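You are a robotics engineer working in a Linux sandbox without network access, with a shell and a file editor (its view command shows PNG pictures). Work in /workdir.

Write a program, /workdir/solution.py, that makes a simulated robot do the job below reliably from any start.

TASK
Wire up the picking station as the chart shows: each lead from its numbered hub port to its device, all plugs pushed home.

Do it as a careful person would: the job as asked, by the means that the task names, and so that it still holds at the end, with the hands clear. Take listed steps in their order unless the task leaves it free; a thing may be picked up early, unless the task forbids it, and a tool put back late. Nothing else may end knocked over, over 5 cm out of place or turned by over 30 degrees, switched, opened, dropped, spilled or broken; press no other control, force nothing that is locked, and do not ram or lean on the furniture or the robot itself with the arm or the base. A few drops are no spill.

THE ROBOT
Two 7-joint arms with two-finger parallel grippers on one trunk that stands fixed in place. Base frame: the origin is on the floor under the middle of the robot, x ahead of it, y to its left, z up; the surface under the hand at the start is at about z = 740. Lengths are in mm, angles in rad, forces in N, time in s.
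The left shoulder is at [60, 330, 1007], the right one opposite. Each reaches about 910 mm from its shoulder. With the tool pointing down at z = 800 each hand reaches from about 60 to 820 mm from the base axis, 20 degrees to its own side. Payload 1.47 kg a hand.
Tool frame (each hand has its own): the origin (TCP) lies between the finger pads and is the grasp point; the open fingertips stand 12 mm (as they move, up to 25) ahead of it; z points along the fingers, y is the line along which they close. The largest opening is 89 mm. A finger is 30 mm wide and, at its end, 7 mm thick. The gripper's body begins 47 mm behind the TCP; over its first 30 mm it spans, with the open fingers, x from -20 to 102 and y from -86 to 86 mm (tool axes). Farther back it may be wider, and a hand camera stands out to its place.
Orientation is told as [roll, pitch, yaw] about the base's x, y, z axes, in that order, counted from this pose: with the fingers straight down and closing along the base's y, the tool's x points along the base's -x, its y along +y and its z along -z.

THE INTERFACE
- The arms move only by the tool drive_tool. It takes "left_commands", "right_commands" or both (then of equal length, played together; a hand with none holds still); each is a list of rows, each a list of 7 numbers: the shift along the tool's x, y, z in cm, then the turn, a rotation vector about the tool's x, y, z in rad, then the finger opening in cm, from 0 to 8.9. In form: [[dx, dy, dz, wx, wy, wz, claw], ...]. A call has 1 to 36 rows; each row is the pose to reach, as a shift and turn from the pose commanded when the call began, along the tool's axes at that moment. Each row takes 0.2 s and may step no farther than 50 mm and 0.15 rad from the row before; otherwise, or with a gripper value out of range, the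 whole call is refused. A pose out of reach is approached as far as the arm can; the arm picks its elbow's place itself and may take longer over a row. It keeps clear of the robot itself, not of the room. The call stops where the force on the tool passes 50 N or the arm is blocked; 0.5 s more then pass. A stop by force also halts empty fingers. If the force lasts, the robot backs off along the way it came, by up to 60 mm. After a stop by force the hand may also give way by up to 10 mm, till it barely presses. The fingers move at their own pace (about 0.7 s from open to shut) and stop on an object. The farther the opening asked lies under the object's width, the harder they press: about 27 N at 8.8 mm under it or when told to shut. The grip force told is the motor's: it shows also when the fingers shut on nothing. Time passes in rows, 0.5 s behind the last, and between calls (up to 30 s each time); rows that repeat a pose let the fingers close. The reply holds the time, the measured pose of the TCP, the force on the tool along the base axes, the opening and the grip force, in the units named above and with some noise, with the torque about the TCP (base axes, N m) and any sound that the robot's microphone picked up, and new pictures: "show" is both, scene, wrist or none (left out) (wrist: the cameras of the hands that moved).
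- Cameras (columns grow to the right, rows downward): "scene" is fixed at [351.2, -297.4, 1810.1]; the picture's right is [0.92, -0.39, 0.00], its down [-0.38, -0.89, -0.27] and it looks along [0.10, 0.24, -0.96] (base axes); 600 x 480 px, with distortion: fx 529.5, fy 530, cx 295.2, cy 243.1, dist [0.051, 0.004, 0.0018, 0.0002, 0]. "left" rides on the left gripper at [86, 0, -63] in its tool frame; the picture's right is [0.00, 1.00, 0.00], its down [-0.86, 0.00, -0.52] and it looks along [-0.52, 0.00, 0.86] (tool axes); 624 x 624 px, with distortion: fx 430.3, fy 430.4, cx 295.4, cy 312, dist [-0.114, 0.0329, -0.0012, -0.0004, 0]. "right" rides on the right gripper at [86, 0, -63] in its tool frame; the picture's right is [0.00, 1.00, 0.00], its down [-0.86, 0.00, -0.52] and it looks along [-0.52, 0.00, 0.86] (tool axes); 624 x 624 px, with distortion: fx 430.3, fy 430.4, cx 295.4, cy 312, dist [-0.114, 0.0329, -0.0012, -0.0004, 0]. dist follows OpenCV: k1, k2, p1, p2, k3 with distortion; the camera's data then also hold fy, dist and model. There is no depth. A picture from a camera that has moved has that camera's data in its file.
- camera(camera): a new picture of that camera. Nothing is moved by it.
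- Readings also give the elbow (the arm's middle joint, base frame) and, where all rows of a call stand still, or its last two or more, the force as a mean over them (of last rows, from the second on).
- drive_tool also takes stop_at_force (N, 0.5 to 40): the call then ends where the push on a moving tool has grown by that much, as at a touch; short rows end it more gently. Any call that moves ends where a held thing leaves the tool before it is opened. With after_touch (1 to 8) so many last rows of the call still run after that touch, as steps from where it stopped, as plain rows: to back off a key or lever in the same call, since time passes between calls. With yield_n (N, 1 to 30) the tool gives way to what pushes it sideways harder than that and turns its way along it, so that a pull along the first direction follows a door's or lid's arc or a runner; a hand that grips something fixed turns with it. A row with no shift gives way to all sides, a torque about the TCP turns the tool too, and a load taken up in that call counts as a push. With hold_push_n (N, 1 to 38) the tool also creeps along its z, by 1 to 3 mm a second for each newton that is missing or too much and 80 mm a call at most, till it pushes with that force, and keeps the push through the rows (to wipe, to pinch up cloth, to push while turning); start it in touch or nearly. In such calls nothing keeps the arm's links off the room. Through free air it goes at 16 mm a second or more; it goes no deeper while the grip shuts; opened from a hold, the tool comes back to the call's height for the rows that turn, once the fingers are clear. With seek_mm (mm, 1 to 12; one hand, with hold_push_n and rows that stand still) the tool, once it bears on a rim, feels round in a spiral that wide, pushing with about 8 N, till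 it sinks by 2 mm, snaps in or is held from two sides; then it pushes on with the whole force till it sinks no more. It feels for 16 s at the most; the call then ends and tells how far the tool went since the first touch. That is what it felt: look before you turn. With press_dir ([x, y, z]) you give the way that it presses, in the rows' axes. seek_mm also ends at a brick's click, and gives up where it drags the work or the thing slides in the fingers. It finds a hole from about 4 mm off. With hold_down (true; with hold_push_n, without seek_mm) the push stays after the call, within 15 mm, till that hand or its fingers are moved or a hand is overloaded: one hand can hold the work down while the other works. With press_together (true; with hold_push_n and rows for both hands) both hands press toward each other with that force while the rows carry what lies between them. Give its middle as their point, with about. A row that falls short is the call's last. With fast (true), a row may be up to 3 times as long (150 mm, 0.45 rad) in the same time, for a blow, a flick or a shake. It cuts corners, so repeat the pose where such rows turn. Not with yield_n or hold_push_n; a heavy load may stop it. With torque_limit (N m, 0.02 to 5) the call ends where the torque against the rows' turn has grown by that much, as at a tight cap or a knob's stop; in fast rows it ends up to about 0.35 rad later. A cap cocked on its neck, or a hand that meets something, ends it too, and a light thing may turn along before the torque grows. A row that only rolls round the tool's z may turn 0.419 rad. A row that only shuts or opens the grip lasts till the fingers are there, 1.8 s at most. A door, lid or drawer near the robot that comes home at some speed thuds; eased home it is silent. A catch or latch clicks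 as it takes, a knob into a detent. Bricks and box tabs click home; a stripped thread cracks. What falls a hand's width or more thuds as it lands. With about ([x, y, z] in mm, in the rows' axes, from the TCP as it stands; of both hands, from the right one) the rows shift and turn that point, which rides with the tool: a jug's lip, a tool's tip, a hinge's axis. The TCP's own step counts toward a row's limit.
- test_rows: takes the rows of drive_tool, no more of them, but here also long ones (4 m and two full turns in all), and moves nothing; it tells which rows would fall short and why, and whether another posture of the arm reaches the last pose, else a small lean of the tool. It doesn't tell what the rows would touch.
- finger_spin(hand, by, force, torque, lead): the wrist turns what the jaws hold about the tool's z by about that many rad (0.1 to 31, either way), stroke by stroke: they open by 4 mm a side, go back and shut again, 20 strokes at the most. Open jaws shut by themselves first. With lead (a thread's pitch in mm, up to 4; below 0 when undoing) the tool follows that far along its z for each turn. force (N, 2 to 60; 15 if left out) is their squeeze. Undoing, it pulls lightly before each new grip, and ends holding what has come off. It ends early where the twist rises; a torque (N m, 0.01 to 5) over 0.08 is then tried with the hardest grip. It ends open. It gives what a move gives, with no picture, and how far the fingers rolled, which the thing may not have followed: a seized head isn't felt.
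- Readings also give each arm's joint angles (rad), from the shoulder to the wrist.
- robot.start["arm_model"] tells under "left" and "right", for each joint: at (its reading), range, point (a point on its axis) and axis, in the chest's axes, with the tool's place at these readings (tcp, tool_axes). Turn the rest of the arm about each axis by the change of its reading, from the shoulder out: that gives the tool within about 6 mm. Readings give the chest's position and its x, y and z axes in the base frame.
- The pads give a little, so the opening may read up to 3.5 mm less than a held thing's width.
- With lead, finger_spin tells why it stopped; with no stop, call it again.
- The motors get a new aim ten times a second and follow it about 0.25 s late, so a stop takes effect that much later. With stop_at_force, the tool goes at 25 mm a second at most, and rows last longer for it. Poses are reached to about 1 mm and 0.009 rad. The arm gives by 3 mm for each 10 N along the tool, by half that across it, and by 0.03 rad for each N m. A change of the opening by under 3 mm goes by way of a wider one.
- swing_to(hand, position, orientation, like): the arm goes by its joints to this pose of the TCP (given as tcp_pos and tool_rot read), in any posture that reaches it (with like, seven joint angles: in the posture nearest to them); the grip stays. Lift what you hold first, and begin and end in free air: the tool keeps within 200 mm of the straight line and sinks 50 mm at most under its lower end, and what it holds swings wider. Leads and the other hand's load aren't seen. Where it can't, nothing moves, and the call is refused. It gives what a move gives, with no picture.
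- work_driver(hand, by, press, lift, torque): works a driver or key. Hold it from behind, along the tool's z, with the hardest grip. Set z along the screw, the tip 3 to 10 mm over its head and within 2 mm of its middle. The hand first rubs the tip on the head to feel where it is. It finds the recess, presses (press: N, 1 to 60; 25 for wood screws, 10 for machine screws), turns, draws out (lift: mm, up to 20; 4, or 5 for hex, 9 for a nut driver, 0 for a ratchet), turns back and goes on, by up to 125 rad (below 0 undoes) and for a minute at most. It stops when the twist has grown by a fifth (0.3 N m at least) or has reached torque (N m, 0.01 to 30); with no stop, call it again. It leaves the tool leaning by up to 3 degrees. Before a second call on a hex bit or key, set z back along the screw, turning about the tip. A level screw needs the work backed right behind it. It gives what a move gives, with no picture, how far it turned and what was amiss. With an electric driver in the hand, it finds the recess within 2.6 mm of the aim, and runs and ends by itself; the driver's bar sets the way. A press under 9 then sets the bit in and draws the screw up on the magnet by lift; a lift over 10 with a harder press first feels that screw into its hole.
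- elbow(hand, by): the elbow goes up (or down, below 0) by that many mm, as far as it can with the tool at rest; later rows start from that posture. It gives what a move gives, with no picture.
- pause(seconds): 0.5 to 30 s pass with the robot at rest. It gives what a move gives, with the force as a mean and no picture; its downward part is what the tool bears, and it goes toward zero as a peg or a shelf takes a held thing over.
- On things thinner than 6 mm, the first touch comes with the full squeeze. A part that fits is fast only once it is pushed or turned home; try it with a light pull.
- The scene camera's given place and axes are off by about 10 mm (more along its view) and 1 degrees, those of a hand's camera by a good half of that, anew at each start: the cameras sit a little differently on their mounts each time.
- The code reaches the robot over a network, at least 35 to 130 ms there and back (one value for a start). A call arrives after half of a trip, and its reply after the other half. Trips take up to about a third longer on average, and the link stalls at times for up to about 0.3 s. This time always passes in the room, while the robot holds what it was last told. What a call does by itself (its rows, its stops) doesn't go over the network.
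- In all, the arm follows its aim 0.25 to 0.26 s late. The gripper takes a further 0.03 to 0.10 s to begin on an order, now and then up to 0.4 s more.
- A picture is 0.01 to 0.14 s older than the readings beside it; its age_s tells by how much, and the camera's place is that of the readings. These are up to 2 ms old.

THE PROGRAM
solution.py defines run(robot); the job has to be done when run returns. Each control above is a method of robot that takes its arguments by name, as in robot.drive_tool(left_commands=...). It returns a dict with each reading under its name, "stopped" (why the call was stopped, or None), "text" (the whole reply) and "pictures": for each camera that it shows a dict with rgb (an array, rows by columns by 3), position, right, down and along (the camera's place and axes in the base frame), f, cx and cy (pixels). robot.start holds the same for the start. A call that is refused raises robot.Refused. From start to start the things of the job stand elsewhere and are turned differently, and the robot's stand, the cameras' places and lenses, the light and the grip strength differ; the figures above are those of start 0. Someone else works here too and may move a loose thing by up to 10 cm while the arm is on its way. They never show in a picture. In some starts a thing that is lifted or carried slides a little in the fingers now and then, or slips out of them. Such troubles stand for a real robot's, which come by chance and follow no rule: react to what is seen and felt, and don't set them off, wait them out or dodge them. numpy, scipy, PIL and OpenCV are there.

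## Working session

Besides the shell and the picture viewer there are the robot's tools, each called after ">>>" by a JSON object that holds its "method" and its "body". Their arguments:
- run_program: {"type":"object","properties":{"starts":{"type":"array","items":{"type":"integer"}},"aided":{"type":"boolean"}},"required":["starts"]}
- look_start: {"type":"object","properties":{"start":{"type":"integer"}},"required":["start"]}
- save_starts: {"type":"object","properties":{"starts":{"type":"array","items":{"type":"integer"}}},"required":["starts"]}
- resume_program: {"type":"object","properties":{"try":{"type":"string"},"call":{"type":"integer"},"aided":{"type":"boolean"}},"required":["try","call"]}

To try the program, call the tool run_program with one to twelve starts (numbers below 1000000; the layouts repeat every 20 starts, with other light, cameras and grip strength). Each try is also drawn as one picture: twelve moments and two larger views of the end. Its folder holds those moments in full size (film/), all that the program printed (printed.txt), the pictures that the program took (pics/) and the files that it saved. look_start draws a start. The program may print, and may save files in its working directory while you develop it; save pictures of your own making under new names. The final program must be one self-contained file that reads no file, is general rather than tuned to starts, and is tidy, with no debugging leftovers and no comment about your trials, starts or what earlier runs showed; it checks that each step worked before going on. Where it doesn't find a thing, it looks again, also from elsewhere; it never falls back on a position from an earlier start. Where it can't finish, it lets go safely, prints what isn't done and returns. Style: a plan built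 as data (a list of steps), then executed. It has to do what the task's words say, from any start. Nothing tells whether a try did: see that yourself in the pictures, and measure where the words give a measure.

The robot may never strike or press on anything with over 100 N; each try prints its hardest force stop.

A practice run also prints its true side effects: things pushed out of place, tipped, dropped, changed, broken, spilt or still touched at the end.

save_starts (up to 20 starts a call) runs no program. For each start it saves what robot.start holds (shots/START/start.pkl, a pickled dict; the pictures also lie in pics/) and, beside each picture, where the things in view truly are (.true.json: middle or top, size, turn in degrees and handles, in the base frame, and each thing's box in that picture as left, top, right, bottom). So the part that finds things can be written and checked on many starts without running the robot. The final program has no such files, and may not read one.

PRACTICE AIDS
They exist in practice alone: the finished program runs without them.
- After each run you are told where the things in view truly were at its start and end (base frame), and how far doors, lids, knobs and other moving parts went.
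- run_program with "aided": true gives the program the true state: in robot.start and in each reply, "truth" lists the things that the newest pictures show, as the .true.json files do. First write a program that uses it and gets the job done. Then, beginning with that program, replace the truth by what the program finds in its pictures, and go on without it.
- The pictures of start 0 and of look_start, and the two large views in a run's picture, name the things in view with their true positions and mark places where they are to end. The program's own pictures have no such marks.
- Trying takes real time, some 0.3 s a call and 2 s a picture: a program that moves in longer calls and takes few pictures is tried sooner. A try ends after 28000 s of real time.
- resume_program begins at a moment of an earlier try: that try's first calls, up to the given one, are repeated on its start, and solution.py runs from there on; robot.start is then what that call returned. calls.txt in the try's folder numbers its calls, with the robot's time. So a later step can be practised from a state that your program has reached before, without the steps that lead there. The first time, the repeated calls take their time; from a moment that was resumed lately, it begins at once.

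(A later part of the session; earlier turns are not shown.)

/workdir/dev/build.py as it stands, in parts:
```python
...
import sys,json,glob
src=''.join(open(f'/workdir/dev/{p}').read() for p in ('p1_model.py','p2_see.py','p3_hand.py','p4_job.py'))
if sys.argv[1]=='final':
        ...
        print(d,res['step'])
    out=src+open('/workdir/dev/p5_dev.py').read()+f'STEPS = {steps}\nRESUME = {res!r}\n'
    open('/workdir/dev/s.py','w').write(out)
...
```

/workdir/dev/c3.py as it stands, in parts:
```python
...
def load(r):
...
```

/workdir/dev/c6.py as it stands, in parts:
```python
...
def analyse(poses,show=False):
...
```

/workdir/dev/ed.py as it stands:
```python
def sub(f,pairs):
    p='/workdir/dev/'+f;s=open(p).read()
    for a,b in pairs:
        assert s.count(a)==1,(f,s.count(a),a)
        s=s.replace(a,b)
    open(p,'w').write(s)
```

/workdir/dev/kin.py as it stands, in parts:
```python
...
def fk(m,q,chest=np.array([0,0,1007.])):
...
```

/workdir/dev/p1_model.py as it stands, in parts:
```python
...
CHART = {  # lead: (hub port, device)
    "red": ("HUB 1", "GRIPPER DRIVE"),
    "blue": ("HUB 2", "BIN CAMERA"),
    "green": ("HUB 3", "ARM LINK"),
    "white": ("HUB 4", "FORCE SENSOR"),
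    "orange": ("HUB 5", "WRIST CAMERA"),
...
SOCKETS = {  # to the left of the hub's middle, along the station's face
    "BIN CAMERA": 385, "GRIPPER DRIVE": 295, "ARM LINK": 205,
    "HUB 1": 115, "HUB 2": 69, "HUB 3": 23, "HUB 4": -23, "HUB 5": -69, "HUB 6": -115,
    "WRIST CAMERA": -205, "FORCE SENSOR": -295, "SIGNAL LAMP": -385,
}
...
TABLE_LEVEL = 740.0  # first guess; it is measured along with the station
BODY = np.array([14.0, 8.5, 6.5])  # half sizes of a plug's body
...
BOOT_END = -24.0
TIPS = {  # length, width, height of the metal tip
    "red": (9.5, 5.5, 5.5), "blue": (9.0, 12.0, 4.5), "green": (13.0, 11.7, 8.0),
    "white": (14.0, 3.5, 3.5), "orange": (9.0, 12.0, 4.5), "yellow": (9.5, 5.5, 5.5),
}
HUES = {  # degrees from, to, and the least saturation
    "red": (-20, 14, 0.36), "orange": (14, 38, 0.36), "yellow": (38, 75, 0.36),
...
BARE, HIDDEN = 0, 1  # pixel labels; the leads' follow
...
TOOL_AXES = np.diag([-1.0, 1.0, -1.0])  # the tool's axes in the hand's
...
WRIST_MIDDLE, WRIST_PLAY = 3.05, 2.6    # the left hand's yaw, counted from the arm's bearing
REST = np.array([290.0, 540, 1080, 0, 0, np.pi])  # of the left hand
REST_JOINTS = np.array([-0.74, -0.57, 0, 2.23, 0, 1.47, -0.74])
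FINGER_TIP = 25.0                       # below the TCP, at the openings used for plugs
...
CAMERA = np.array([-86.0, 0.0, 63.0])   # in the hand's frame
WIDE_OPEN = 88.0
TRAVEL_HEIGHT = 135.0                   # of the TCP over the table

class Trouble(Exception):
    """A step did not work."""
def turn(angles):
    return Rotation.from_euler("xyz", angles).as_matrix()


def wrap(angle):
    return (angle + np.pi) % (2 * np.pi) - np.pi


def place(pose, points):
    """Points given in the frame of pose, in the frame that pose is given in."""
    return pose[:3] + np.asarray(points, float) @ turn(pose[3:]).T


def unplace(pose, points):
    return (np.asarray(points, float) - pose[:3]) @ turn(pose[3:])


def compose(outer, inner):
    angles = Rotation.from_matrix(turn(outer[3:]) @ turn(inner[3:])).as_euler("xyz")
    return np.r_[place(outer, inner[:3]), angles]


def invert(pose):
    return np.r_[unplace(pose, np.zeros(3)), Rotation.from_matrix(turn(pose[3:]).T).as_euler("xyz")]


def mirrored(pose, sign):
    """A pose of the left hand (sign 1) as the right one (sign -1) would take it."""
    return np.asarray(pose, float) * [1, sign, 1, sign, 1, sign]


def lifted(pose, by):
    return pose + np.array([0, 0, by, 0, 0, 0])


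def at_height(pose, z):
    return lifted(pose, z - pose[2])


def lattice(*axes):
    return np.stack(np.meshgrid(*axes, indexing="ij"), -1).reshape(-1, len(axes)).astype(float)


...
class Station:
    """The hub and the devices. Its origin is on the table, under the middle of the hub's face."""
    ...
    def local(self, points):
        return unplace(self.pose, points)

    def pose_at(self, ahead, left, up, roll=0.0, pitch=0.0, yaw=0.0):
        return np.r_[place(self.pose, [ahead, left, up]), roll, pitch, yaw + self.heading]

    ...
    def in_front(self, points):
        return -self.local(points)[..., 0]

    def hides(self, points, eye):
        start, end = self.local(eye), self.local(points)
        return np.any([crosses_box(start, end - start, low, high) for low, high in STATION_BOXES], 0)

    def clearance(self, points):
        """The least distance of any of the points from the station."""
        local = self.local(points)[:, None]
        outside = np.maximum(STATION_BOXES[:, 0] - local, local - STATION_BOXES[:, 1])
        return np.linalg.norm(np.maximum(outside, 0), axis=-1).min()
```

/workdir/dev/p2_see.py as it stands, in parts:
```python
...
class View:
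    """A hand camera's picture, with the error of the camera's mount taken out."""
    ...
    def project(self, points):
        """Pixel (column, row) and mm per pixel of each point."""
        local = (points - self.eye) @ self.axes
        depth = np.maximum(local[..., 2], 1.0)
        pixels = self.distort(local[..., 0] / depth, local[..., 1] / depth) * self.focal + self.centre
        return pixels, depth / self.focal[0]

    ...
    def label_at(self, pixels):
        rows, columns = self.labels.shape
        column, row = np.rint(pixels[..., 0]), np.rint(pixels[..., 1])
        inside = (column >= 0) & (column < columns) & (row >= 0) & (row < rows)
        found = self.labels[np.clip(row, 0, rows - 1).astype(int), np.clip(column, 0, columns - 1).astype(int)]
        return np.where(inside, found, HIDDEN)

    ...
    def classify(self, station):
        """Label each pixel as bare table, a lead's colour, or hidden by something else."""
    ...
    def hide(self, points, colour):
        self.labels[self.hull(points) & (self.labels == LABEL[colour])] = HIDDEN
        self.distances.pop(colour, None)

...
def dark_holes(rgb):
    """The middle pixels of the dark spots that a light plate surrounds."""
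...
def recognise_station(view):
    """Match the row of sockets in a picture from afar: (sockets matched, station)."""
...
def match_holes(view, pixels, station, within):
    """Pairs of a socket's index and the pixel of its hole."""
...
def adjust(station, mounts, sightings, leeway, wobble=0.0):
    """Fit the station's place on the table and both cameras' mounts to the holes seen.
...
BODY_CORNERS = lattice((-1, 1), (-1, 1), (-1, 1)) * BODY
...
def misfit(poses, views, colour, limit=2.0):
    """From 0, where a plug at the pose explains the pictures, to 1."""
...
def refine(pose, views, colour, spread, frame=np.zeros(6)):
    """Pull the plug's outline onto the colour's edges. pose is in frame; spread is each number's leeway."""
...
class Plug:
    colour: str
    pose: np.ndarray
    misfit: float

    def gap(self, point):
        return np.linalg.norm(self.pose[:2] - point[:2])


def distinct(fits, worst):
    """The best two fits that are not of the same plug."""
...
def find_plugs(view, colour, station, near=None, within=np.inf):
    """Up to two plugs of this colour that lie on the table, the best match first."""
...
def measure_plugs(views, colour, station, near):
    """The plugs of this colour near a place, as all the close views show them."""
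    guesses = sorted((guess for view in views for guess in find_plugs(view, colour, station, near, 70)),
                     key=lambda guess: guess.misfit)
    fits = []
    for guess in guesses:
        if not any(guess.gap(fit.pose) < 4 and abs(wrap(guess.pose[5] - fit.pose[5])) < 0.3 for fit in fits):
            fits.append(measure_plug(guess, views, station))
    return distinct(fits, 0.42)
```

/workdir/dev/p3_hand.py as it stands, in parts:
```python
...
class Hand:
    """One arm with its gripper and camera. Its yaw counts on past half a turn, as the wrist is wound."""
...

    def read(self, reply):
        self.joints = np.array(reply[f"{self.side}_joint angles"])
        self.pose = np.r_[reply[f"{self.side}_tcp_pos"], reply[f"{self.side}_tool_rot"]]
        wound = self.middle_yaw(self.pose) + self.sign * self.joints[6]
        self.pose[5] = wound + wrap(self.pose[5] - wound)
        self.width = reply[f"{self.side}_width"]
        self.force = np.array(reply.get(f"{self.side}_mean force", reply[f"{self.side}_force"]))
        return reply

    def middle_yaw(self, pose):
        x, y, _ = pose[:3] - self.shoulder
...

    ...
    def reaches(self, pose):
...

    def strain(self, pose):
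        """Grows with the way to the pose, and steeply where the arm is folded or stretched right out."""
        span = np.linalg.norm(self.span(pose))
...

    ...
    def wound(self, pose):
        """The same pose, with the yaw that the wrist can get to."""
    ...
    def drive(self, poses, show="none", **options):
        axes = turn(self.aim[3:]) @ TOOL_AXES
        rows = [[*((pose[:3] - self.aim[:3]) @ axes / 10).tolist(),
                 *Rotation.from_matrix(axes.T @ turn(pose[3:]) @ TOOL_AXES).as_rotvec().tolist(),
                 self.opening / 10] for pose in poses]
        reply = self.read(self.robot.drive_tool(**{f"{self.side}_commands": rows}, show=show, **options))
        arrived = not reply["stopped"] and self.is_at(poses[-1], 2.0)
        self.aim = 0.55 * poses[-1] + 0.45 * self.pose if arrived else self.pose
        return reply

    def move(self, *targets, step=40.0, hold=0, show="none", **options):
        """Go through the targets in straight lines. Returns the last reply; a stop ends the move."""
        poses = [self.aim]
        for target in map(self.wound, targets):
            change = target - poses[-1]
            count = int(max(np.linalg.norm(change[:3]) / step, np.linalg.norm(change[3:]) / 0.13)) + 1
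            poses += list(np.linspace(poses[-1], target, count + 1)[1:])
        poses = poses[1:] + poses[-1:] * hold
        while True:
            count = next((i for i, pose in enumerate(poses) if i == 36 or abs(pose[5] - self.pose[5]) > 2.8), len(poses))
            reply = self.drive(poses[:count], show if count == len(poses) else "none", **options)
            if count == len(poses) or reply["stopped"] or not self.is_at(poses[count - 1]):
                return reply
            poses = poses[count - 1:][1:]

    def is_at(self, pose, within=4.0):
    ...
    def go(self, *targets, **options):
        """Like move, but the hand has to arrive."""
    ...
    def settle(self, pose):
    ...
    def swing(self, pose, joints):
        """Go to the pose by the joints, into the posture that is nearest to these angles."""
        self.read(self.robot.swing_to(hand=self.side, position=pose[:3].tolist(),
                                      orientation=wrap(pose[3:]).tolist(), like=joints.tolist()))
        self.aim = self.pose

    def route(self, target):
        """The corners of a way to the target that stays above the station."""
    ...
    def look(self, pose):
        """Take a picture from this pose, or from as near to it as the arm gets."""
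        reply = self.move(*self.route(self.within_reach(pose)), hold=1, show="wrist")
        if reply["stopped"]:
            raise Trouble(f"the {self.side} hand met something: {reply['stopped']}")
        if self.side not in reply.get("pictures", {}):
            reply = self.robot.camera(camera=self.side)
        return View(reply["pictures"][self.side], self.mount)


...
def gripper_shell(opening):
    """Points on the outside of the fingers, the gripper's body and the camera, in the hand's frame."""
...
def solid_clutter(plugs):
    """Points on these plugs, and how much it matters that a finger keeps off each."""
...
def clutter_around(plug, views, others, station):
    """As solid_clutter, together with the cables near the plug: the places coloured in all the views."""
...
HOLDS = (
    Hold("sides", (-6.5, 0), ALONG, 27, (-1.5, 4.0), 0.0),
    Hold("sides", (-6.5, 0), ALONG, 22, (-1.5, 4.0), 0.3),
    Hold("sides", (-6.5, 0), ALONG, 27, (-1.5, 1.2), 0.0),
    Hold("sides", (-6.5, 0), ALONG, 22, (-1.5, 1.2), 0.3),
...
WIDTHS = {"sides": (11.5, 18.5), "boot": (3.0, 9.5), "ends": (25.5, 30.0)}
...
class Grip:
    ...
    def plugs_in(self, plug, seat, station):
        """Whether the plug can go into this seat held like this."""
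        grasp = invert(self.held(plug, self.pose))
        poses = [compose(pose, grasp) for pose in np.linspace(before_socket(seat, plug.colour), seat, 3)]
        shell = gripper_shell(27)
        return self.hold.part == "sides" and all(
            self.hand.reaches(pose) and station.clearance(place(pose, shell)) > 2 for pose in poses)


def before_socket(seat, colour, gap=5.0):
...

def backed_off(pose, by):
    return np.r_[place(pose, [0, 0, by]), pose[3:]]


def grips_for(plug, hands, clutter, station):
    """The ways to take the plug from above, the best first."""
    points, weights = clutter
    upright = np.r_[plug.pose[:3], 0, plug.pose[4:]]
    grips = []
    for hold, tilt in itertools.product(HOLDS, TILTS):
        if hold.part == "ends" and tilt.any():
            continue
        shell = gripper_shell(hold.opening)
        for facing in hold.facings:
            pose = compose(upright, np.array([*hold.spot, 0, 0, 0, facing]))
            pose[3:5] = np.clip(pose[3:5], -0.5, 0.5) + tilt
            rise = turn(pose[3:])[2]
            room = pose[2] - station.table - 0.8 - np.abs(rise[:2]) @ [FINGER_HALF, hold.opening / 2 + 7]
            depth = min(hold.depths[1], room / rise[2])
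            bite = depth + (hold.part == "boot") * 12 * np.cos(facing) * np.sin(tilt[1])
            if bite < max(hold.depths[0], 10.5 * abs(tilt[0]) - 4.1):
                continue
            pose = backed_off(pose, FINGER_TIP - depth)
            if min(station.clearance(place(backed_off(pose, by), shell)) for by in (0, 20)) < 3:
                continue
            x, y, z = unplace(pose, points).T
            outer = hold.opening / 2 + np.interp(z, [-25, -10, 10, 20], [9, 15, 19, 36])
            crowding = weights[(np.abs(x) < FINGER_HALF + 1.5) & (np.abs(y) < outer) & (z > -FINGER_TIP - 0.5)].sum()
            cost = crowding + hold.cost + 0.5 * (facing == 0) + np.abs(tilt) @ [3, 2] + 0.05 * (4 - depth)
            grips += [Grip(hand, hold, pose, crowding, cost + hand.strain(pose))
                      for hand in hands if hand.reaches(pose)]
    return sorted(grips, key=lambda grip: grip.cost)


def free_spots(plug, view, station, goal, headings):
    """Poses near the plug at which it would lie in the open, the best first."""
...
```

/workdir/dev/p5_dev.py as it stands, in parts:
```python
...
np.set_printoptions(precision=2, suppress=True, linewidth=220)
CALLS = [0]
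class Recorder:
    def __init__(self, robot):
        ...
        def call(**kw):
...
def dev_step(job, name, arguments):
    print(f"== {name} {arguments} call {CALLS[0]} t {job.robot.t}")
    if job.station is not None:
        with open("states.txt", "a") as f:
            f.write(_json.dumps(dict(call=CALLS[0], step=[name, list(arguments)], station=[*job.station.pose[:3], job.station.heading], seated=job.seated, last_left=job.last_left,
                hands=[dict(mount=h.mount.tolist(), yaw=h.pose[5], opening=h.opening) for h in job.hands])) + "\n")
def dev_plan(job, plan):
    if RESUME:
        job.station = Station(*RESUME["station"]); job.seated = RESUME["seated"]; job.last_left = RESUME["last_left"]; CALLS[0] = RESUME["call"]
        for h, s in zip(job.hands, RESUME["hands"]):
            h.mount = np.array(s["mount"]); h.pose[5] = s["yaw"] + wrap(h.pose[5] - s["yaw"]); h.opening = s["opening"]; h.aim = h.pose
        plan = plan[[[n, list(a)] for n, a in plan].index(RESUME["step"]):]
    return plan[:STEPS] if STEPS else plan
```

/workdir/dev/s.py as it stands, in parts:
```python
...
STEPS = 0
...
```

```bash
cd /workdir/dev; python3 - <<'E'
import sys,pickle; sys.path.insert(0,'/workdir/dev')
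from kin import *
from scipy.optimize import least_squares
np.set_printoptions(precision=2,suppress=True)
m=pickle.load(open('/workdir/shots/0/start.pkl','rb'))['arm_model']['left']
def f(q):
    p,R,_,_=fk(m,q); Rt=Rot.from_euler('xyz',[0,0,np.pi]).as_matrix()@np.diag([-1,1,-1.])
    return np.r_[p-[380,510,1080],200*Rot.from_matrix(R@Rt.T).as_rotvec(),5*q[2]]
q=least_squares(f,[-.7,-.6,0,2.3,0,1.5,-.7]).x;print(q,fk(m,q)[2][3])
from ed import sub
sub('p1_model.py',[('[290.0, 540, 1080, 0, 0, np.pi]','[380.0, 510, 1080, 0, 0, np.pi]'),('[-0.74, -0.57, 0, 2.23, 0, 1.47, -0.74]',str([round(float(a),2)+0 for a in q])),
('''HUES = {''','''FLAT_TIPPED = [colour for colour, (_, width, height) in TIPS.items() if width > height]
HUES = {''')])
sub('p3_hand.py',[
('''    def read(self, reply):''','''    def call(self, control, **arguments):
        try:
            return getattr(self.robot, control)(**arguments)
        except self.robot.Refused as refusal:
            raise Trouble(f"the robot refused {control}: {refusal}") from None

    def read(self, reply):'''),
('''self.read(self.robot.drive_tool(**{f"{self.side}_commands": rows}, show=show, **options))''','''self.read(self.call("drive_tool", **{f"{self.side}_commands": rows}, show=show, **options))'''),
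('''        self.read(self.robot.swing_to(hand=self.side, position=pose[:3].tolist(),
                                      orientation=wrap(pose[3:]).tolist(), like=joints.tolist()))''',
'''        self.read(self.call("swing_to", hand=self.side, position=pose[:3].tolist(),
                            orientation=wrap(pose[3:]).tolist(), like=joints.tolist()))'''),
('''        if self.side not in reply.get("pictures", {}):
            reply = self.robot.camera(camera=self.side)
        return View(reply["pictures"][self.side], self.mount)
''','''        return self.view(reply)

    def view(self, reply=None):
        """The hand camera's picture in the reply, or else a new one."""
        if not reply or self.side not in reply.get("pictures", {}):
            reply = self.call("camera", camera=self.side)
        return View(reply["pictures"][self.side], self.mount)
'''),
('''            count = next((i for i, pose in enumerate(poses) if i == 36 or abs(pose[5] - self.pose[5]) > 2.8), len(poses))
''','''            too_far = (i for i, pose in enumerate(poses) if i == 36 or abs(pose[5] - self.pose[5]) > 2.8)
            count = next(too_far, len(poses))
'''),
('''            poses = poses[count - 1:][1:]''','''            poses = poses[count:]'''),
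('''        shell = gripper_shell(27)
        return self.hold.part == "sides" and all(
            self.hand.reaches(pose) and station.clearance(place(pose, shell)) > 2 for pose in poses)
''','''        shell = gripper_shell(PLUG_OPENING)
        return all(self.hand.reaches(pose) and station.clearance(place(pose, shell)) > 2 for pose in poses)

    def likeness(self, other):
        """1 for the same grip, falling to 0 for one that differs clearly."""
        change = self.pose - other.pose
        distance = np.r_[change[:3] / 20, wrap(change[3:]) / 0.5]
        return np.exp(-distance @ distance) * (1 if self.hand is other.hand else 0.5)
'''),
('''        grasp = invert(self.held(plug, self.pose))
''','''        if self.hold.part != "sides":
            return False
        grasp = invert(self.held(plug, self.pose))
'''),
('''    pose: np.ndarray
    crowding: float
    cost: float
''','''    pose: np.ndarray
    cost: float
'''),
('''            cost = crowding + hold.cost + 0.5 * (facing == 0) + np.abs(tilt) @ [3, 2] + 0.05 * (4 - depth)
            grips += [Grip(hand, hold, pose, crowding, cost + hand.strain(pose))
                      for hand in hands if hand.reaches(pose)]
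''','''            cost = crowding + hold.cost + 0.5 * (facing == 0) + np.abs(tilt) @ [3, 2] + 0.05 * (4 - depth)
            grips += [Grip(hand, hold, pose, cost + hand.strain(pose)) for hand in hands if hand.reaches(pose)]
'''),
('''def backed_off(pose, by):''','''def off_the_table(pose, opening, station):
    """The hand's pose, raised as far as the gripper needs to stay above the table."""
    return lifted(pose, max(station.table + 0.8 - place(pose, gripper_shell(opening))[:, 2].min(), 0))


def backed_off(pose, by):'''),
('ALONG, 27, (-1.5, 4.0)','ALONG, PLUG_OPENING, (-1.5, 4.0)'),
('ALONG, 27, (-1.5, 1.2)','ALONG, PLUG_OPENING, (-1.5, 1.2)'),
])
sub('p1_model.py',[('WIDE_OPEN = 88.0\n','WIDE_OPEN, PLUG_OPENING = 88.0, 27.0\n')])
sub('p5_dev.py',[('''h.mount = np.array(s["mount"]); h.pose[5] = s["yaw"] + wrap(h.pose[5] - s["yaw"]); h.opening = s["opening"]; h.aim = h.pose''','''h.mount = np.array(s["mount"]); h.opening = s["opening"]'''),
('''    print(f"== {name} {arguments} call {CALLS[0]} t {job.robot.t}")
''','''    if CALLS[0] != LAST[0] or name != "wire": print(f"== {name} {arguments} call {CALLS[0]} t {job.robot.t}")
    LAST[0] = CALLS[0]
'''),('CALLS = [0]\n','CALLS = [0]; LAST = [-1]\n')])
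E
cat > p4_job.py <<'E'
# ---------------------------------------------------------------- the steps

SEARCH_POSES = ((340, 200, 990, 0, -0.3, 0.2), (320, 300, 950, 0, -0.5, 0.3), (420, 150, 1000, 0, -0.2, 0.1))
CALIBRATION_POSES = (  # of the left hand, in the station's frame
    (-130, 70, 100, 0, -0.45, 0.1), (-75, 110, 130, 0.4, 0.05, 0.2), (-120, 300, 105, 0, -0.4, 0.3),
    (-90, 230, 110, -0.3, -0.1, 1.1), (-90, 100, 108, -0.42, 0, 1.57),
    (-90, 70, 108, 0.42, 0, -1.57), (-90, 200, 110, 0.35, -0.1, -1.3),
)
CLOSE_LOOKS = (  # of the hand, from the plug: away from the camera, sideways, up
    (-10, 55, 115), (55, 0, 115), (-10, -55, 115),
)
DOUBTFUL = 0.33  # misfit
DETOUR = 4.0     # cost of laying a plug down first
ATTEMPTS = 7     # for each lead and round
ROUNDS = 3
CARRY_HEIGHT = 100.0
TIPPING_ROLL = 0.8
HALF_TURN = np.array([0, 0, 0, 0, 0, np.pi])


class Job:
    def __init__(self, robot):
        self.robot = robot
        self.hands = [Hand(robot, "left"), Hand(robot, "right")]
        self.station = None
        self.seated = {}     # socket: colour
        self.last_left = {}  # colour: how far to the left its loose plugs were last seen
        self.failed = []     # grips that did not work on the lead in hand
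        self.inspected = False

    # ------------------------------------------------------------ getting about

    def rest(self, hand):
        """Bring an arm to its side, into its usual posture."""
        pose = mirrored(REST, hand.sign)
        if not hand.is_at(pose, 30):
            hand.move(*hand.route(pose))
        if not hand.is_at(pose, 30) or np.abs(hand.joints - REST_JOINTS).max() > 0.9:
            print("  swing", hand.side, hand.pose, hand.joints)  # DEV
            if hand.pose[2] < pose[2] - 80:
                hand.go(at_height(hand.pose, pose[2] - 80))
            hand.swing(pose, REST_JOINTS)

    def use(self, hand):
        """Get the other arm out of this one's way."""
        for other in self.hands:
            if other is not hand:
                self.rest(other)
        return hand

    def hand_for(self, pose):
        return self.use(min(self.hands, key=lambda hand: hand.strain(pose)))

    def see(self, hand, pose):
        """A labelled picture from this pose, without the plugs that are home."""
        view = hand.look(pose).classify(self.station)
        for socket, colour in self.seated.items():
            corners = lattice((BOOT_END - 2, BODY[0]), (-11.5, 11.5), (-9.5, 9.5))
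            view.hide(place(self.station.seat(socket), corners), colour)
        return view

    def withdraw(self):
        """Let go of whatever a hand holds near the table, and lift the hands clear."""
        for hand in self.hands:
            if hand.opening == 0 and hand.width > 2.5:
                low = off_the_table(at_height(hand.pose, TABLE_LEVEL + FINGER_TIP + 6), PLUG_OPENING, self.station)
                hand.move(low, step=5, stop_at_force=3)
                hand.grip(max(PLUG_OPENING, hand.width + 6))
            if hand.pose[2] < TABLE_LEVEL + TRAVEL_HEIGHT - 30:
                hand.move(at_height(hand.pose, TABLE_LEVEL + TRAVEL_HEIGHT), step=20)

    def park(self):
        self.withdraw()
        for hand in self.hands:
            self.rest(hand)

    def recover(self, trouble):
        print(trouble)
        try:
            self.park()
        except Trouble as further:
            print(further)

    # ------------------------------------------------------------ the station

    def find_station(self):
        views = (hand.view(self.robot.start) for hand in self.hands)
        further = (self.use(hand).look(mirrored(pose, hand.sign)) for hand in self.hands for pose in SEARCH_POSES)
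        for view in itertools.chain(views, further):
            matched, self.station = recognise_station(view)
            print("station", matched)  # DEV
            if matched > 5.5:
                return
        raise Trouble("the row of sockets was not found")

    def calibrate(self):
        """Measure the station and both cameras' mounts from close pictures of the sockets."""
        shots = []
        for hand in self.hands:
            self.use(hand)
            for pose in CALIBRATION_POSES:
                picture = hand.look(self.station.pose_at(*mirrored(pose, hand.sign))).picture
                shots.append((hand.side, picture, dark_holes(picture["rgb"])))
        for within in (22, 8):
            self.fit_station(shots, within, leeway=10)
        self.station = Station(*self.station.pose[:2], self.feel_table(), self.station.heading)
        if self.fit_station(shots, 3, leeway=0.15, wobble=0.07) > 0.6:
            raise Trouble("the sockets do not lie as expected")

    def fit_station(self, shots, within, **leeways):
        mounts = {hand.side: hand.mount for hand in self.hands}
        sightings = [(side, picture, match_holes(View(picture, mounts[side]), holes, self.station, within))
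                     for side, picture, holes in shots]
        sightings = [sighting for sighting in sightings if sighting[2]]
        if any(sum(len(pairs) for side, _, pairs in sightings if side == own) < 8 for own in mounts):
            raise Trouble("too few sockets were seen from close by")
        self.station, mounts, error = adjust(self.station, mounts, sightings, **leeways)
        print("calibration", self.station.pose * [1, 1, 1, 0, 0, 1000], round(error, 2), *[m * [1, 1, 1, 1e3, 1e3, 1e3] for m in mounts.values()], [len(s[2]) for s in sightings])  # DEV
        for hand in self.hands:
            hand.mount = mounts[hand.side]
        return error

    def feel_table(self):
        """Touch a bare spot with the fingertips. Returns the table's level."""
        view = self.overview(-250)
        spots = place(self.station.pose, lattice(np.arange(-170, -79, 10), np.arange(-400, -99, 10), [0]))
        patch = lattice(*[np.arange(-32, 33, 2)] * 2, [0])
        taken = (view.label_at(view.project(spots[:, None] + patch)[0]) != BARE).sum(1)
        for spot in spots[taken.argsort()[:40:15]]:
            touch = np.r_[spot + [0, 0, FINGER_TIP], 0, 0, -np.pi / 2]
            hand = self.hand_for(touch)
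            hand.opening = PLUG_OPENING
            hand.go(*hand.route(lifted(touch, 20)))
            stopped = hand.move(lifted(touch, -6), step=1.5, hold=2, stop_at_force=3)["stopped"]
            level = hand.pose[2] - FINGER_TIP
            print("  table", level, hand.force, hand.pose)  # DEV
            self.withdraw()
            if stopped and abs(level - self.station.table) < 2.5:
                return level
        raise Trouble("the table was not felt where it was seen")

    # ------------------------------------------------------------ finding loose plugs

    def overview(self, left, ahead=70, up=260):
        """Look out over the table from above the sockets."""
        pose = self.station.pose_at(-ahead, left, up, yaw=np.pi)
        hand = self.hand_for(pose)
        hand.opening = WIDE_OPEN
        return self.see(hand, pose)

    def sightings(self, colour):
        """Yield (plugs, view) for each overview that shows loose plugs of this colour, doubtful ones late."""
        port, device = (SOCKETS[socket] for socket in CHART[colour])
        first = self.last_left.get(colour, (port + device) / 2)
        lefts = [first, *sorted((-400, -200, 0, 200, 400), key=lambda left: abs(left - first))]
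        for ahead, up in ((70, 260), (170, 200)):
            doubtful = []
            for left in lefts:
                view = self.overview(left, ahead, up)
                plugs = find_plugs(view, colour, self.station)
                self.report("overview", plugs, view)  # DEV
                if plugs and min(map(self.doubt, plugs)) < DOUBTFUL:
                    yield plugs, view
                elif plugs:
                    doubtful.append((plugs, view))
            yield from sorted(doubtful, key=lambda sighting: min(map(self.doubt, sighting[0])))

    def doubt(self, plug):
        """A plug's misfit, and more for each grip that failed at its place."""
        return plug.misfit + 0.07 * sum(plug.gap(grip.spot) < 10 for grip in self.failed)

    def examine(self, plug):
        """Measure a plug from close by. Returns it with the clutter around it, or None if it is not there."""
        hand = self.hand_for(np.r_[plug.pose[:2], self.station.table + 60, 0, 0, 0])
        hand.opening = PLUG_OPENING
        yaw = hand.middle_yaw(plug.pose)
        yaw += np.clip(wrap(plug.pose[5] + np.pi - yaw), -2.1, 2.1)
        views, corners = [], place(plug.pose, BODY_CORNERS)
        for offset in CLOSE_LOOKS:
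            pose = compose(np.r_[plug.pose[:2], self.station.table, 0, 0, yaw], np.r_[offset, 0, 0, 0])
            for _ in range(12):
                if self.station.hides(corners[self.station.in_front(corners) > 2], place(pose, CAMERA)).any():
                    pose[:3] -= 7 * self.station.inward
            while self.station.clearance(place(pose, gripper_shell(hand.opening))) < 15:
                pose[:3] += [0, 0, 8] - 2 * self.station.inward
            views.append(self.see(hand, pose))
        fits = [fit for colour in CHART for fit in measure_plugs(views, colour, self.station, plug.pose)]
        self.report("close", fits, views[-1])  # DEV
        own = [fit for fit in fits if fit.colour == plug.colour and fit.gap(plug.pose) < 45]
        if not own:
            return None
        plug = min(own, key=lambda fit: fit.misfit + max(fit.gap(plug.pose) - 10, 0) / 100)
        others = [fit for fit in fits if fit.gap(plug.pose) > 12 or fit.colour not in (plug.colour, "white")]
        return plug, clutter_around(plug, views, others + self.seated_plugs(), self.station)

    def seated_plugs(self):
        return [Plug(colour, self.station.seat(socket), 0.0) for socket, colour in self.seated.items()]

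    def open_sockets(self, colour):
        return sorted((socket for socket in CHART[colour] if socket not in self.seated), key=SOCKETS.get)

    def pair_off(self, plugs):
        """Give each plug an open socket, so that the lead's legs do not cross. The handiest pair comes first."""
        sockets = self.open_sockets(plugs[0].colour)
        plugs = sorted((plug for plug in plugs if plug.misfit < plugs[0].misfit + 0.2), key=self.doubt)
        if len(sockets) < 2 or len(plugs) < 2:
            return [(plug, sockets[0]) for plug in plugs]
        if unplace(plugs[0].pose, plugs[1].pose[:3])[1] < 0:
            plugs = plugs[::-1]

        def effort(pair):
            plug, socket = pair
            clutter = solid_clutter([other for other in plugs if other is not plug])
            cost = self.choose_grip(plug, clutter, socket, DETOUR)[0]
            return cost + self.station.in_front(plug.pose[:3]) / 80 + 12 * self.doubt(plug)

        return sorted(zip(plugs, sockets), key=effort)

    def locate(self, colour):
        """Find a loose plug of this colour: the plug, the clutter around it, its socket and an overview."""
        for plugs, view in self.sightings(colour):
            for plug, socket in self.pair_off(plugs):
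                found = self.examine(plug)
                if found:
                    self.last_left[colour] = self.station.local(found[0].pose[:3])[1]
                    return (*found, socket, view)
        return None

    # ------------------------------------------------------------ handling loose plugs

    def choose_grip(self, plug, clutter, socket, detour):
        """The least cost, its grip, and whether the plug goes straight into the socket with that grip."""
        seat = self.station.seat(socket)
        best = (np.inf, None, False)
        for grip in grips_for(plug, self.hands, clutter, self.station):
            cost = grip.cost + 1.5 * sum(map(grip.likeness, self.failed))
            if cost < best[0]:
                direct = grip.plugs_in(plug, seat, self.station)
                cost += grip.hand.strain(seat) if direct else detour
                if cost < best[0]:
                    best = (cost, grip, direct)
        return best

    def pick(self, plug, grip):
        """Shut the fingers on the plug. Returns its pose in the hand."""
        hand = self.use(grip.hand)
        hand.opening = grip.hold.opening
        above = backed_off(grip.pose, 20)
        hand.go(*hand.route(above), hold=1)
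        hand.settle(above)
        hand.go(grip.pose, step=5, hold=1, stop_at_force=6)
        hand.settle(grip.pose)
        reply = hand.grip(0, "wrist")
        print("  gripped", hand.pose - hand.wound(grip.pose), hand.width, hand.force)  # DEV
        least, most = WIDTHS[grip.hold.part]
        if not least < hand.width < most:
            width = hand.width
            hand.grip(grip.hold.opening)
            raise Trouble(f"the fingers shut to {width:.0f} mm, not on the plug's {grip.hold.part}")
        self.check_hold(hand, grip.held(plug, hand.pose), plug.colour, reply)  # DEV
        return grip.held(plug, hand.pose)

    def carry(self, hand, target, level):
        """Bring the hand with its plug over the target, at this level or above, without tugging at the cable."""
        width, shell = hand.width, gripper_shell(PLUG_OPENING)
        way = np.linspace(hand.pose, hand.wound(target), 20)
        while level < TABLE_LEVEL + TRAVEL_HEIGHT and any(
                self.station.clearance(place(at_height(pose, level), shell)) < 4 for pose in way):
            level += 10
        hand.go(at_height(hand.pose, level), at_height(target, level), step=15, hold=1, stop_at_force=6)
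        if hand.width < width - 2:
            raise Trouble("the plug slipped out of the fingers")

    def put_down(self, hand, target, opening):
        """Carry the held plug low to where the hand is at the target, and let go."""
        self.carry(hand, target, max(hand.pose[2], target[2] + 25))
        hand.move(lifted(target, 8), step=10, stop_at_force=4)
        hand.move(target, step=3, stop_at_force=3)
        hand.grip(opening)
        hand.move(backed_off(hand.pose, 18), step=6, stop_at_force=6)

    def lay_aside(self, plug, grip, held, socket, view, rolls):
        """Lay the held plug down, rolled by one of these angles, where it can be taken for its socket."""
        hand, seat = grip.hand, self.station.seat(socket)
        opening = min(grip.hold.opening, hand.width + 8)
        headings = np.r_[plug.pose[5], self.station.heading + np.array([-1.5, 0, 1.5])]
        for spot, roll in itertools.product(free_spots(plug, view, self.station, seat, headings)[:400], rolls):
            target = off_the_table(compose(spot + [0, 0, 0, roll, 0, 0], invert(held)), opening, self.station)
            handy = any(other.reaches(compose(spot, HALF_TURN)) and other.reaches(compose(seat, HALF_TURN))
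                        for other in self.hands)
            if handy and hand.reaches(target) and self.station.clearance(place(target, gripper_shell(opening))) > 5:
                print("  lay aside at", self.station.local(spot[:3]), spot[5], roll)  # DEV
                return self.put_down(hand, target, opening)
        raise Trouble("there is no free place to lay the plug")

    # ------------------------------------------------------------ sockets

    def check_hold(self, hand, held, colour, reply=None):  # DEV
        view = hand.view(reply).classify(self.station)  # DEV
        fitted = refine(held, [view], colour, (3, 0.3, 3, 0, 0.1, 0.02), hand.pose)  # DEV
        print("  in hand", CALLS[0], held[[0, 2, 4, 5]], (fitted - held)[[0, 1, 2, 4]], "perp %.1f" % (0.7 * (fitted - held)[[0, 2]].sum()), misfit(compose(hand.pose, held), [view], colour), misfit(compose(hand.pose, fitted), [view], colour))  # DEV

    def push_home(self, hand, home):
        """Push the held plug in, till the hand is at home or past it. Returns whether the plug snapped in."""
        reply = hand.move(home + np.r_[10 * self.station.inward, 0, 0, 0], step=1.5, hold=2, stop_at_force=15)
        print("  pushed", hand.pose - hand.wound(home), hand.force, reply.get("heard"), bool(reply["stopped"]))  # DEV
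        if "snap" not in reply.get("heard", "") and reply["stopped"] and hand.width > WIDTHS["sides"][0]:
            direction = self.station.inward @ turn(hand.pose[3:]) @ TOOL_AXES
            reply = hand.drive([hand.aim] * 3, hold_push_n=16, seek_mm=4, press_dir=direction.tolist())
            print("  sought", hand.pose - hand.wound(home), hand.force, reply.get("heard"), reply["stopped"])  # DEV
        return "snap" in reply.get("heard", "") and (home - hand.pose)[:3] @ self.station.inward < 5

    def plug_in(self, plug, grip, held, socket):
        hand, seat = grip.hand, self.station.seat(socket)
        ready = compose(before_socket(seat, plug.colour), invert(held))
        self.carry(hand, ready, self.station.table + CARRY_HEIGHT)
        hand.go(ready, step=10, hold=1, stop_at_force=6)
        hand.settle(ready)
        self.check_hold(hand, held, plug.colour)  # DEV
        if not self.push_home(hand, compose(seat, invert(held))):
            hand.move(ready, step=5)
            hand.move(at_height(ready, self.station.table + CARRY_HEIGHT), step=15, stop_at_force=6)
            self.put_down(hand, compose(plug.pose, invert(held)), grip.hold.opening)
            raise Trouble(f"the plug did not go into {socket}")
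        self.seated[socket] = plug.colour
        hand.grip(PLUG_OPENING)
        aside = unplace(seat, compose(hand.pose, held)[:3])[1]
        self.station = Station(*self.station.pose_at(0, 0.25 * np.clip(aside, -1.5, 1.5), 0)[[0, 1, 2, 5]])

    def wire(self, colour):
        """Plug in both ends of a lead. A plug that cannot be taken for that is first laid in the open."""
        self.failed, detour = [], DETOUR
        for _ in range(ATTEMPTS):
            if not self.open_sockets(colour):
                return
            self.inspected, grip = False, None
            try:
                found = self.locate(colour)
                if not found:
                    return print(f"no loose {colour} plug was found")
                plug, clutter, socket, view = found
                cost, grip, direct = self.choose_grip(plug, clutter, socket, detour)
                if not grip:
                    raise Trouble("no hand gets at the plug")
                print("  grip", socket, grip.hand.side, grip.hold.part, grip.hold.spot, grip.hold.opening, grip.pose, round(grip.cost, 2), round(cost, 2), direct)  # DEV
                held = self.pick(plug, grip)
                on_edge = grip.hold.part == "sides" and grip.hand.width < BODY[1] + BODY[2]
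                if on_edge and colour in FLAT_TIPPED:
                    self.lay_aside(plug, grip, held, socket, view, (TIPPING_ROLL, -TIPPING_ROLL))
                elif direct:
                    self.plug_in(plug, grip, held, socket)
                    detour = DETOUR
                else:
                    self.lay_aside(plug, grip, held, socket, view, (0,))
                    detour += 1.5
                self.withdraw()
            except Trouble as trouble:
                if grip:
                    self.failed.append(grip)
                self.recover(f"{colour} lead: {trouble}")

    def press_again(self, socket, out):
        """Grip a plug that sticks out of its socket by so much and push it. Returns whether it is there."""
        pose = compose(self.station.seat(socket), np.array([-6.5 - out, 0, 0, 0, 0.17, np.pi]))
        pose = backed_off(pose, FINGER_TIP - 4)
        hand = self.hand_for(pose)
        hand.opening = PLUG_OPENING
        hand.go(*hand.route(lifted(pose, 25)))
        hand.go(pose, step=5, hold=1, stop_at_force=5)
        hand.grip(0)
        there = hand.width > WIDTHS["sides"][0]
        if there:
            hand.move(pose + np.r_[(out + 8) * self.station.inward, 0, 0, 0], step=1.5, hold=2, stop_at_force=15)
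        print("  pressed again", socket, there, hand.pose - hand.wound(pose), hand.force)  # DEV
        hand.grip(PLUG_OPENING)
        self.withdraw()
        return there

    def inspect(self):
        """Look down on the sockets: press home what sticks out, and note what is missing."""
        if self.inspected:
            return
        self.inspected = True
        for left in (295, 70, -70, -295):
            pose = self.station.pose_at(-85, left, 160, pitch=0.3, yaw=np.pi)
            hand = self.hand_for(pose)
            hand.opening = WIDE_OPEN
            view = hand.look(pose).classify(self.station)
            for socket, colour in list(self.seated.items()):
                if abs(SOCKETS[socket] - left) > 100 or SOCKETS[socket] * left < 0:
                    continue
                out = sticks_out(view, colour, self.station.seat(socket))
                print("  inspect", socket, out and round(out, 1), CALLS[0])  # DEV
                if out is None or out > 1.8:
                    self.inspected = False
                    try:
                        if not self.press_again(socket, min(out or 0, 10)):
                            del self.seated[socket]
                    except Trouble as trouble:
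                        self.recover(f"{socket}: {trouble}")

    def report(self, what, plugs, view):  # DEV
        print(f"  {what} #{CALLS[0]}", " ".join(f"{p.colour[:2]}{self.station.local(p.pose[:3]).round(1).tolist()}r{p.pose[3]:.2f}p{p.pose[4]:.2f}h{np.degrees(wrap(p.pose[5])):.0f}m{p.misfit:.2f}" for p in plugs))  # DEV


def make_plan():
    """The steps, as (name, arguments). Leads next to the station come first; later rounds mend what is amiss."""
    wiring = [("wire", (colour,)) for colour in ("red", "yellow", "orange", "white", "green", "blue")]
    return [("find_station", ()), ("calibrate", ()), *(wiring + [("inspect", ())]) * ROUNDS, ("park", ())]


def run(robot):
    robot = Recorder(robot)  # DEV
    job = Job(robot)
    plan = make_plan()
    plan = dev_plan(job, plan)  # DEV
    try:
        for name, arguments in plan:
            dev_step(job, name, arguments)  # DEV
            getattr(job, name)(*arguments)
    except Trouble as trouble:
        job.recover(f"Stopped: {trouble}")
    dev_step(job, "end", ())  # DEV
    if STEPS: return print("seated", job.seated)  # DEV
    for colour, sockets in CHART.items():
        for socket in sockets:
            if socket not in job.seated:
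                print(f"Not done: the {colour} lead is not plugged into {socket}")
E
python3 - <<'E'
from ed import sub
sub('p2_see.py',[('''    return distinct(fits, 0.42)
''','''    return distinct(fits, 0.42)


def sticks_out(view, colour, seat):
    """How far a plug stands out from its seat, or None if it does not show there."""
    fits = [refine(np.array([-out, 0, 0, 0, 0, 0]), [view], colour, (4, 1, 0.3, 0, 0, 0.02), seat) for out in (0, 6)]
    scores = [misfit(compose(seat, fit), [view], colour)[0] for fit in fits]
    return -fits[np.argmin(scores)][0] if min(scores) < 0.45 else None
''')])
sub('p3_hand.py',[('''    pose: np.ndarray
    cost: float
''','''    pose: np.ndarray
    spot: np.ndarray  # the plug's pose
    cost: float
'''),
('''            grips += [Grip(hand, hold, pose, cost + hand.strain(pose)) for hand in hands if hand.reaches(pose)]
''','''            grips += [Grip(hand, hold, pose, plug.pose, cost + hand.strain(pose))
                      for hand in hands if hand.reaches(pose)]
''')])
E
python3 build.py dev; python3 w1.py 009_start1 white 112 113 114 111; python3 - <<'E'
from c6 import *
analyse([(-a[0],*a[1:]) for a in CALIBRATION_POSES],1)
P=[st.pose_at(*p) for p in CALIBRATION_POSES]
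for p in P: p[5]%=2*np.pi
print([round(min(st.clearance(place(q,gripper_shell(88))) for q in np.linspace(a,b,30))) for a,b in zip(P,P[1:])])
E
```

```text
[-0.51 -0.38  0.    2.09  0.    1.43 -0.51] [   8.7   301.16 1298.75]
[(array([ 370.15, -251.84,  746.68,    0.  ,    0.  ,    1.76]), np.float64(0.09162697999621384)), (array([ 412.52, -242.07,  746.68,    0.  ,    0.  ,    1.72]), np.float64(0.09519099009595228))]
    (130, 70, 100, 0, -0.45, 0.1) [3 4 5] clear 100
    (75, 110, 130, 0.4, 0.05, 0.2) [2 3] clear 54
    (120, 300, 105, 0, -0.4, 0.3) [0 1] clear 83
    (90, 230, 110, -0.3, -0.1, 1.1) [0 1 2] clear 44
    (90, 100, 108, -0.42, 0, 1.57) [2 3 4 5] clear 40
    (90, 70, 108, 0.42, 0, -1.57) [3 4 5 6 7] clear 40
    (90, 200, 110, 0.35, -0.1, -1.3) [1 2 3 4 5] clear 45
7 station [0.12 0.11 0.54] ground xy, triangulated xyz [0.16 0.15 0.15 0.15 0.14]
[54, 54, 44, 38, 36, 38]
```

View /workdir/v/a.png

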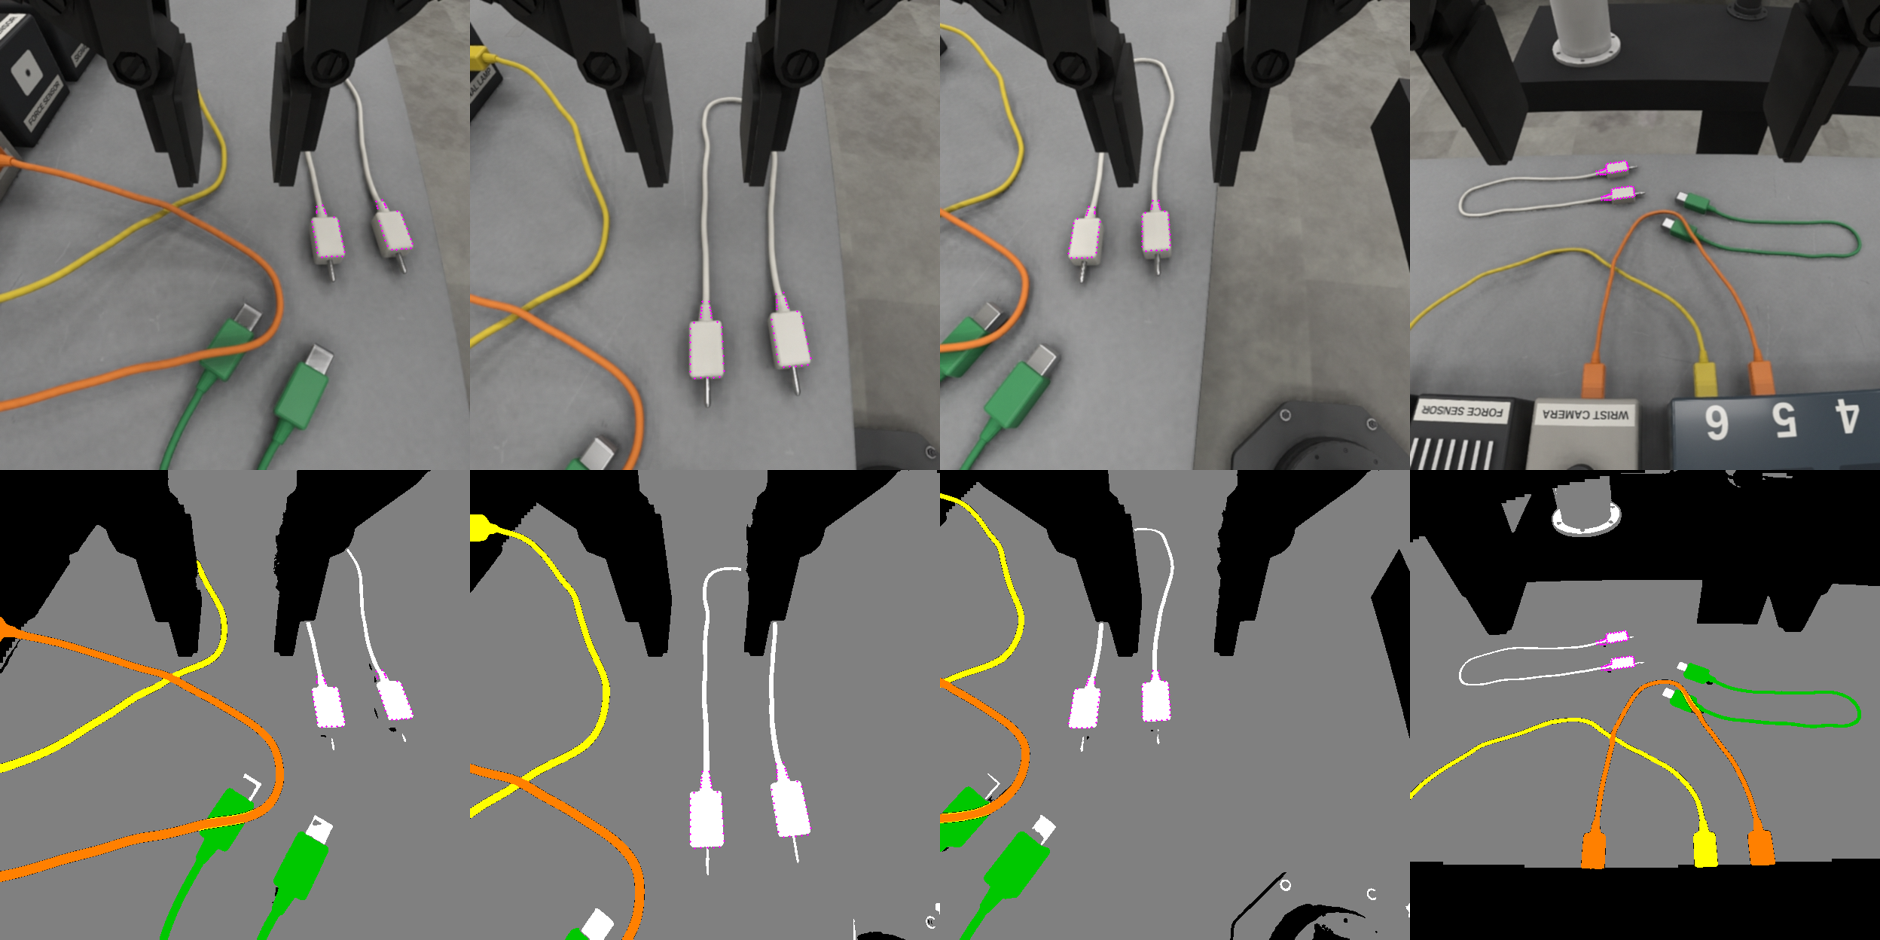

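```bash
cd /workdir/dev; cp s.py s_bg.py; cat > w2.py <<'E'
import pickle
from s_bg import *
for i in range(20):
    S=pickle.load(open(f'../shots/{i}/start.pkl','rb'))
    r=[recognise_station(View(S['pictures'][s])) for s in ('left','right')]
    st=max(r,key=lambda a:a[0])[1]
    out=[]
    for side in ('left','right'):
        if st is None: continue
        v=View(S['pictures'][side]).classify(st)
        out+=[f'{side[0]}{st.local(p.pose[:3])[:2].round().astype(int).tolist()}m{p.misfit:.2f}' for p in find_plugs(v,'white',st)]
    print(i,[round(a,1) for a,b in r],*out,flush=True)
E
nohup python3 w2.py > w2.txt 2>&1 &
```

```text
(no output)
```

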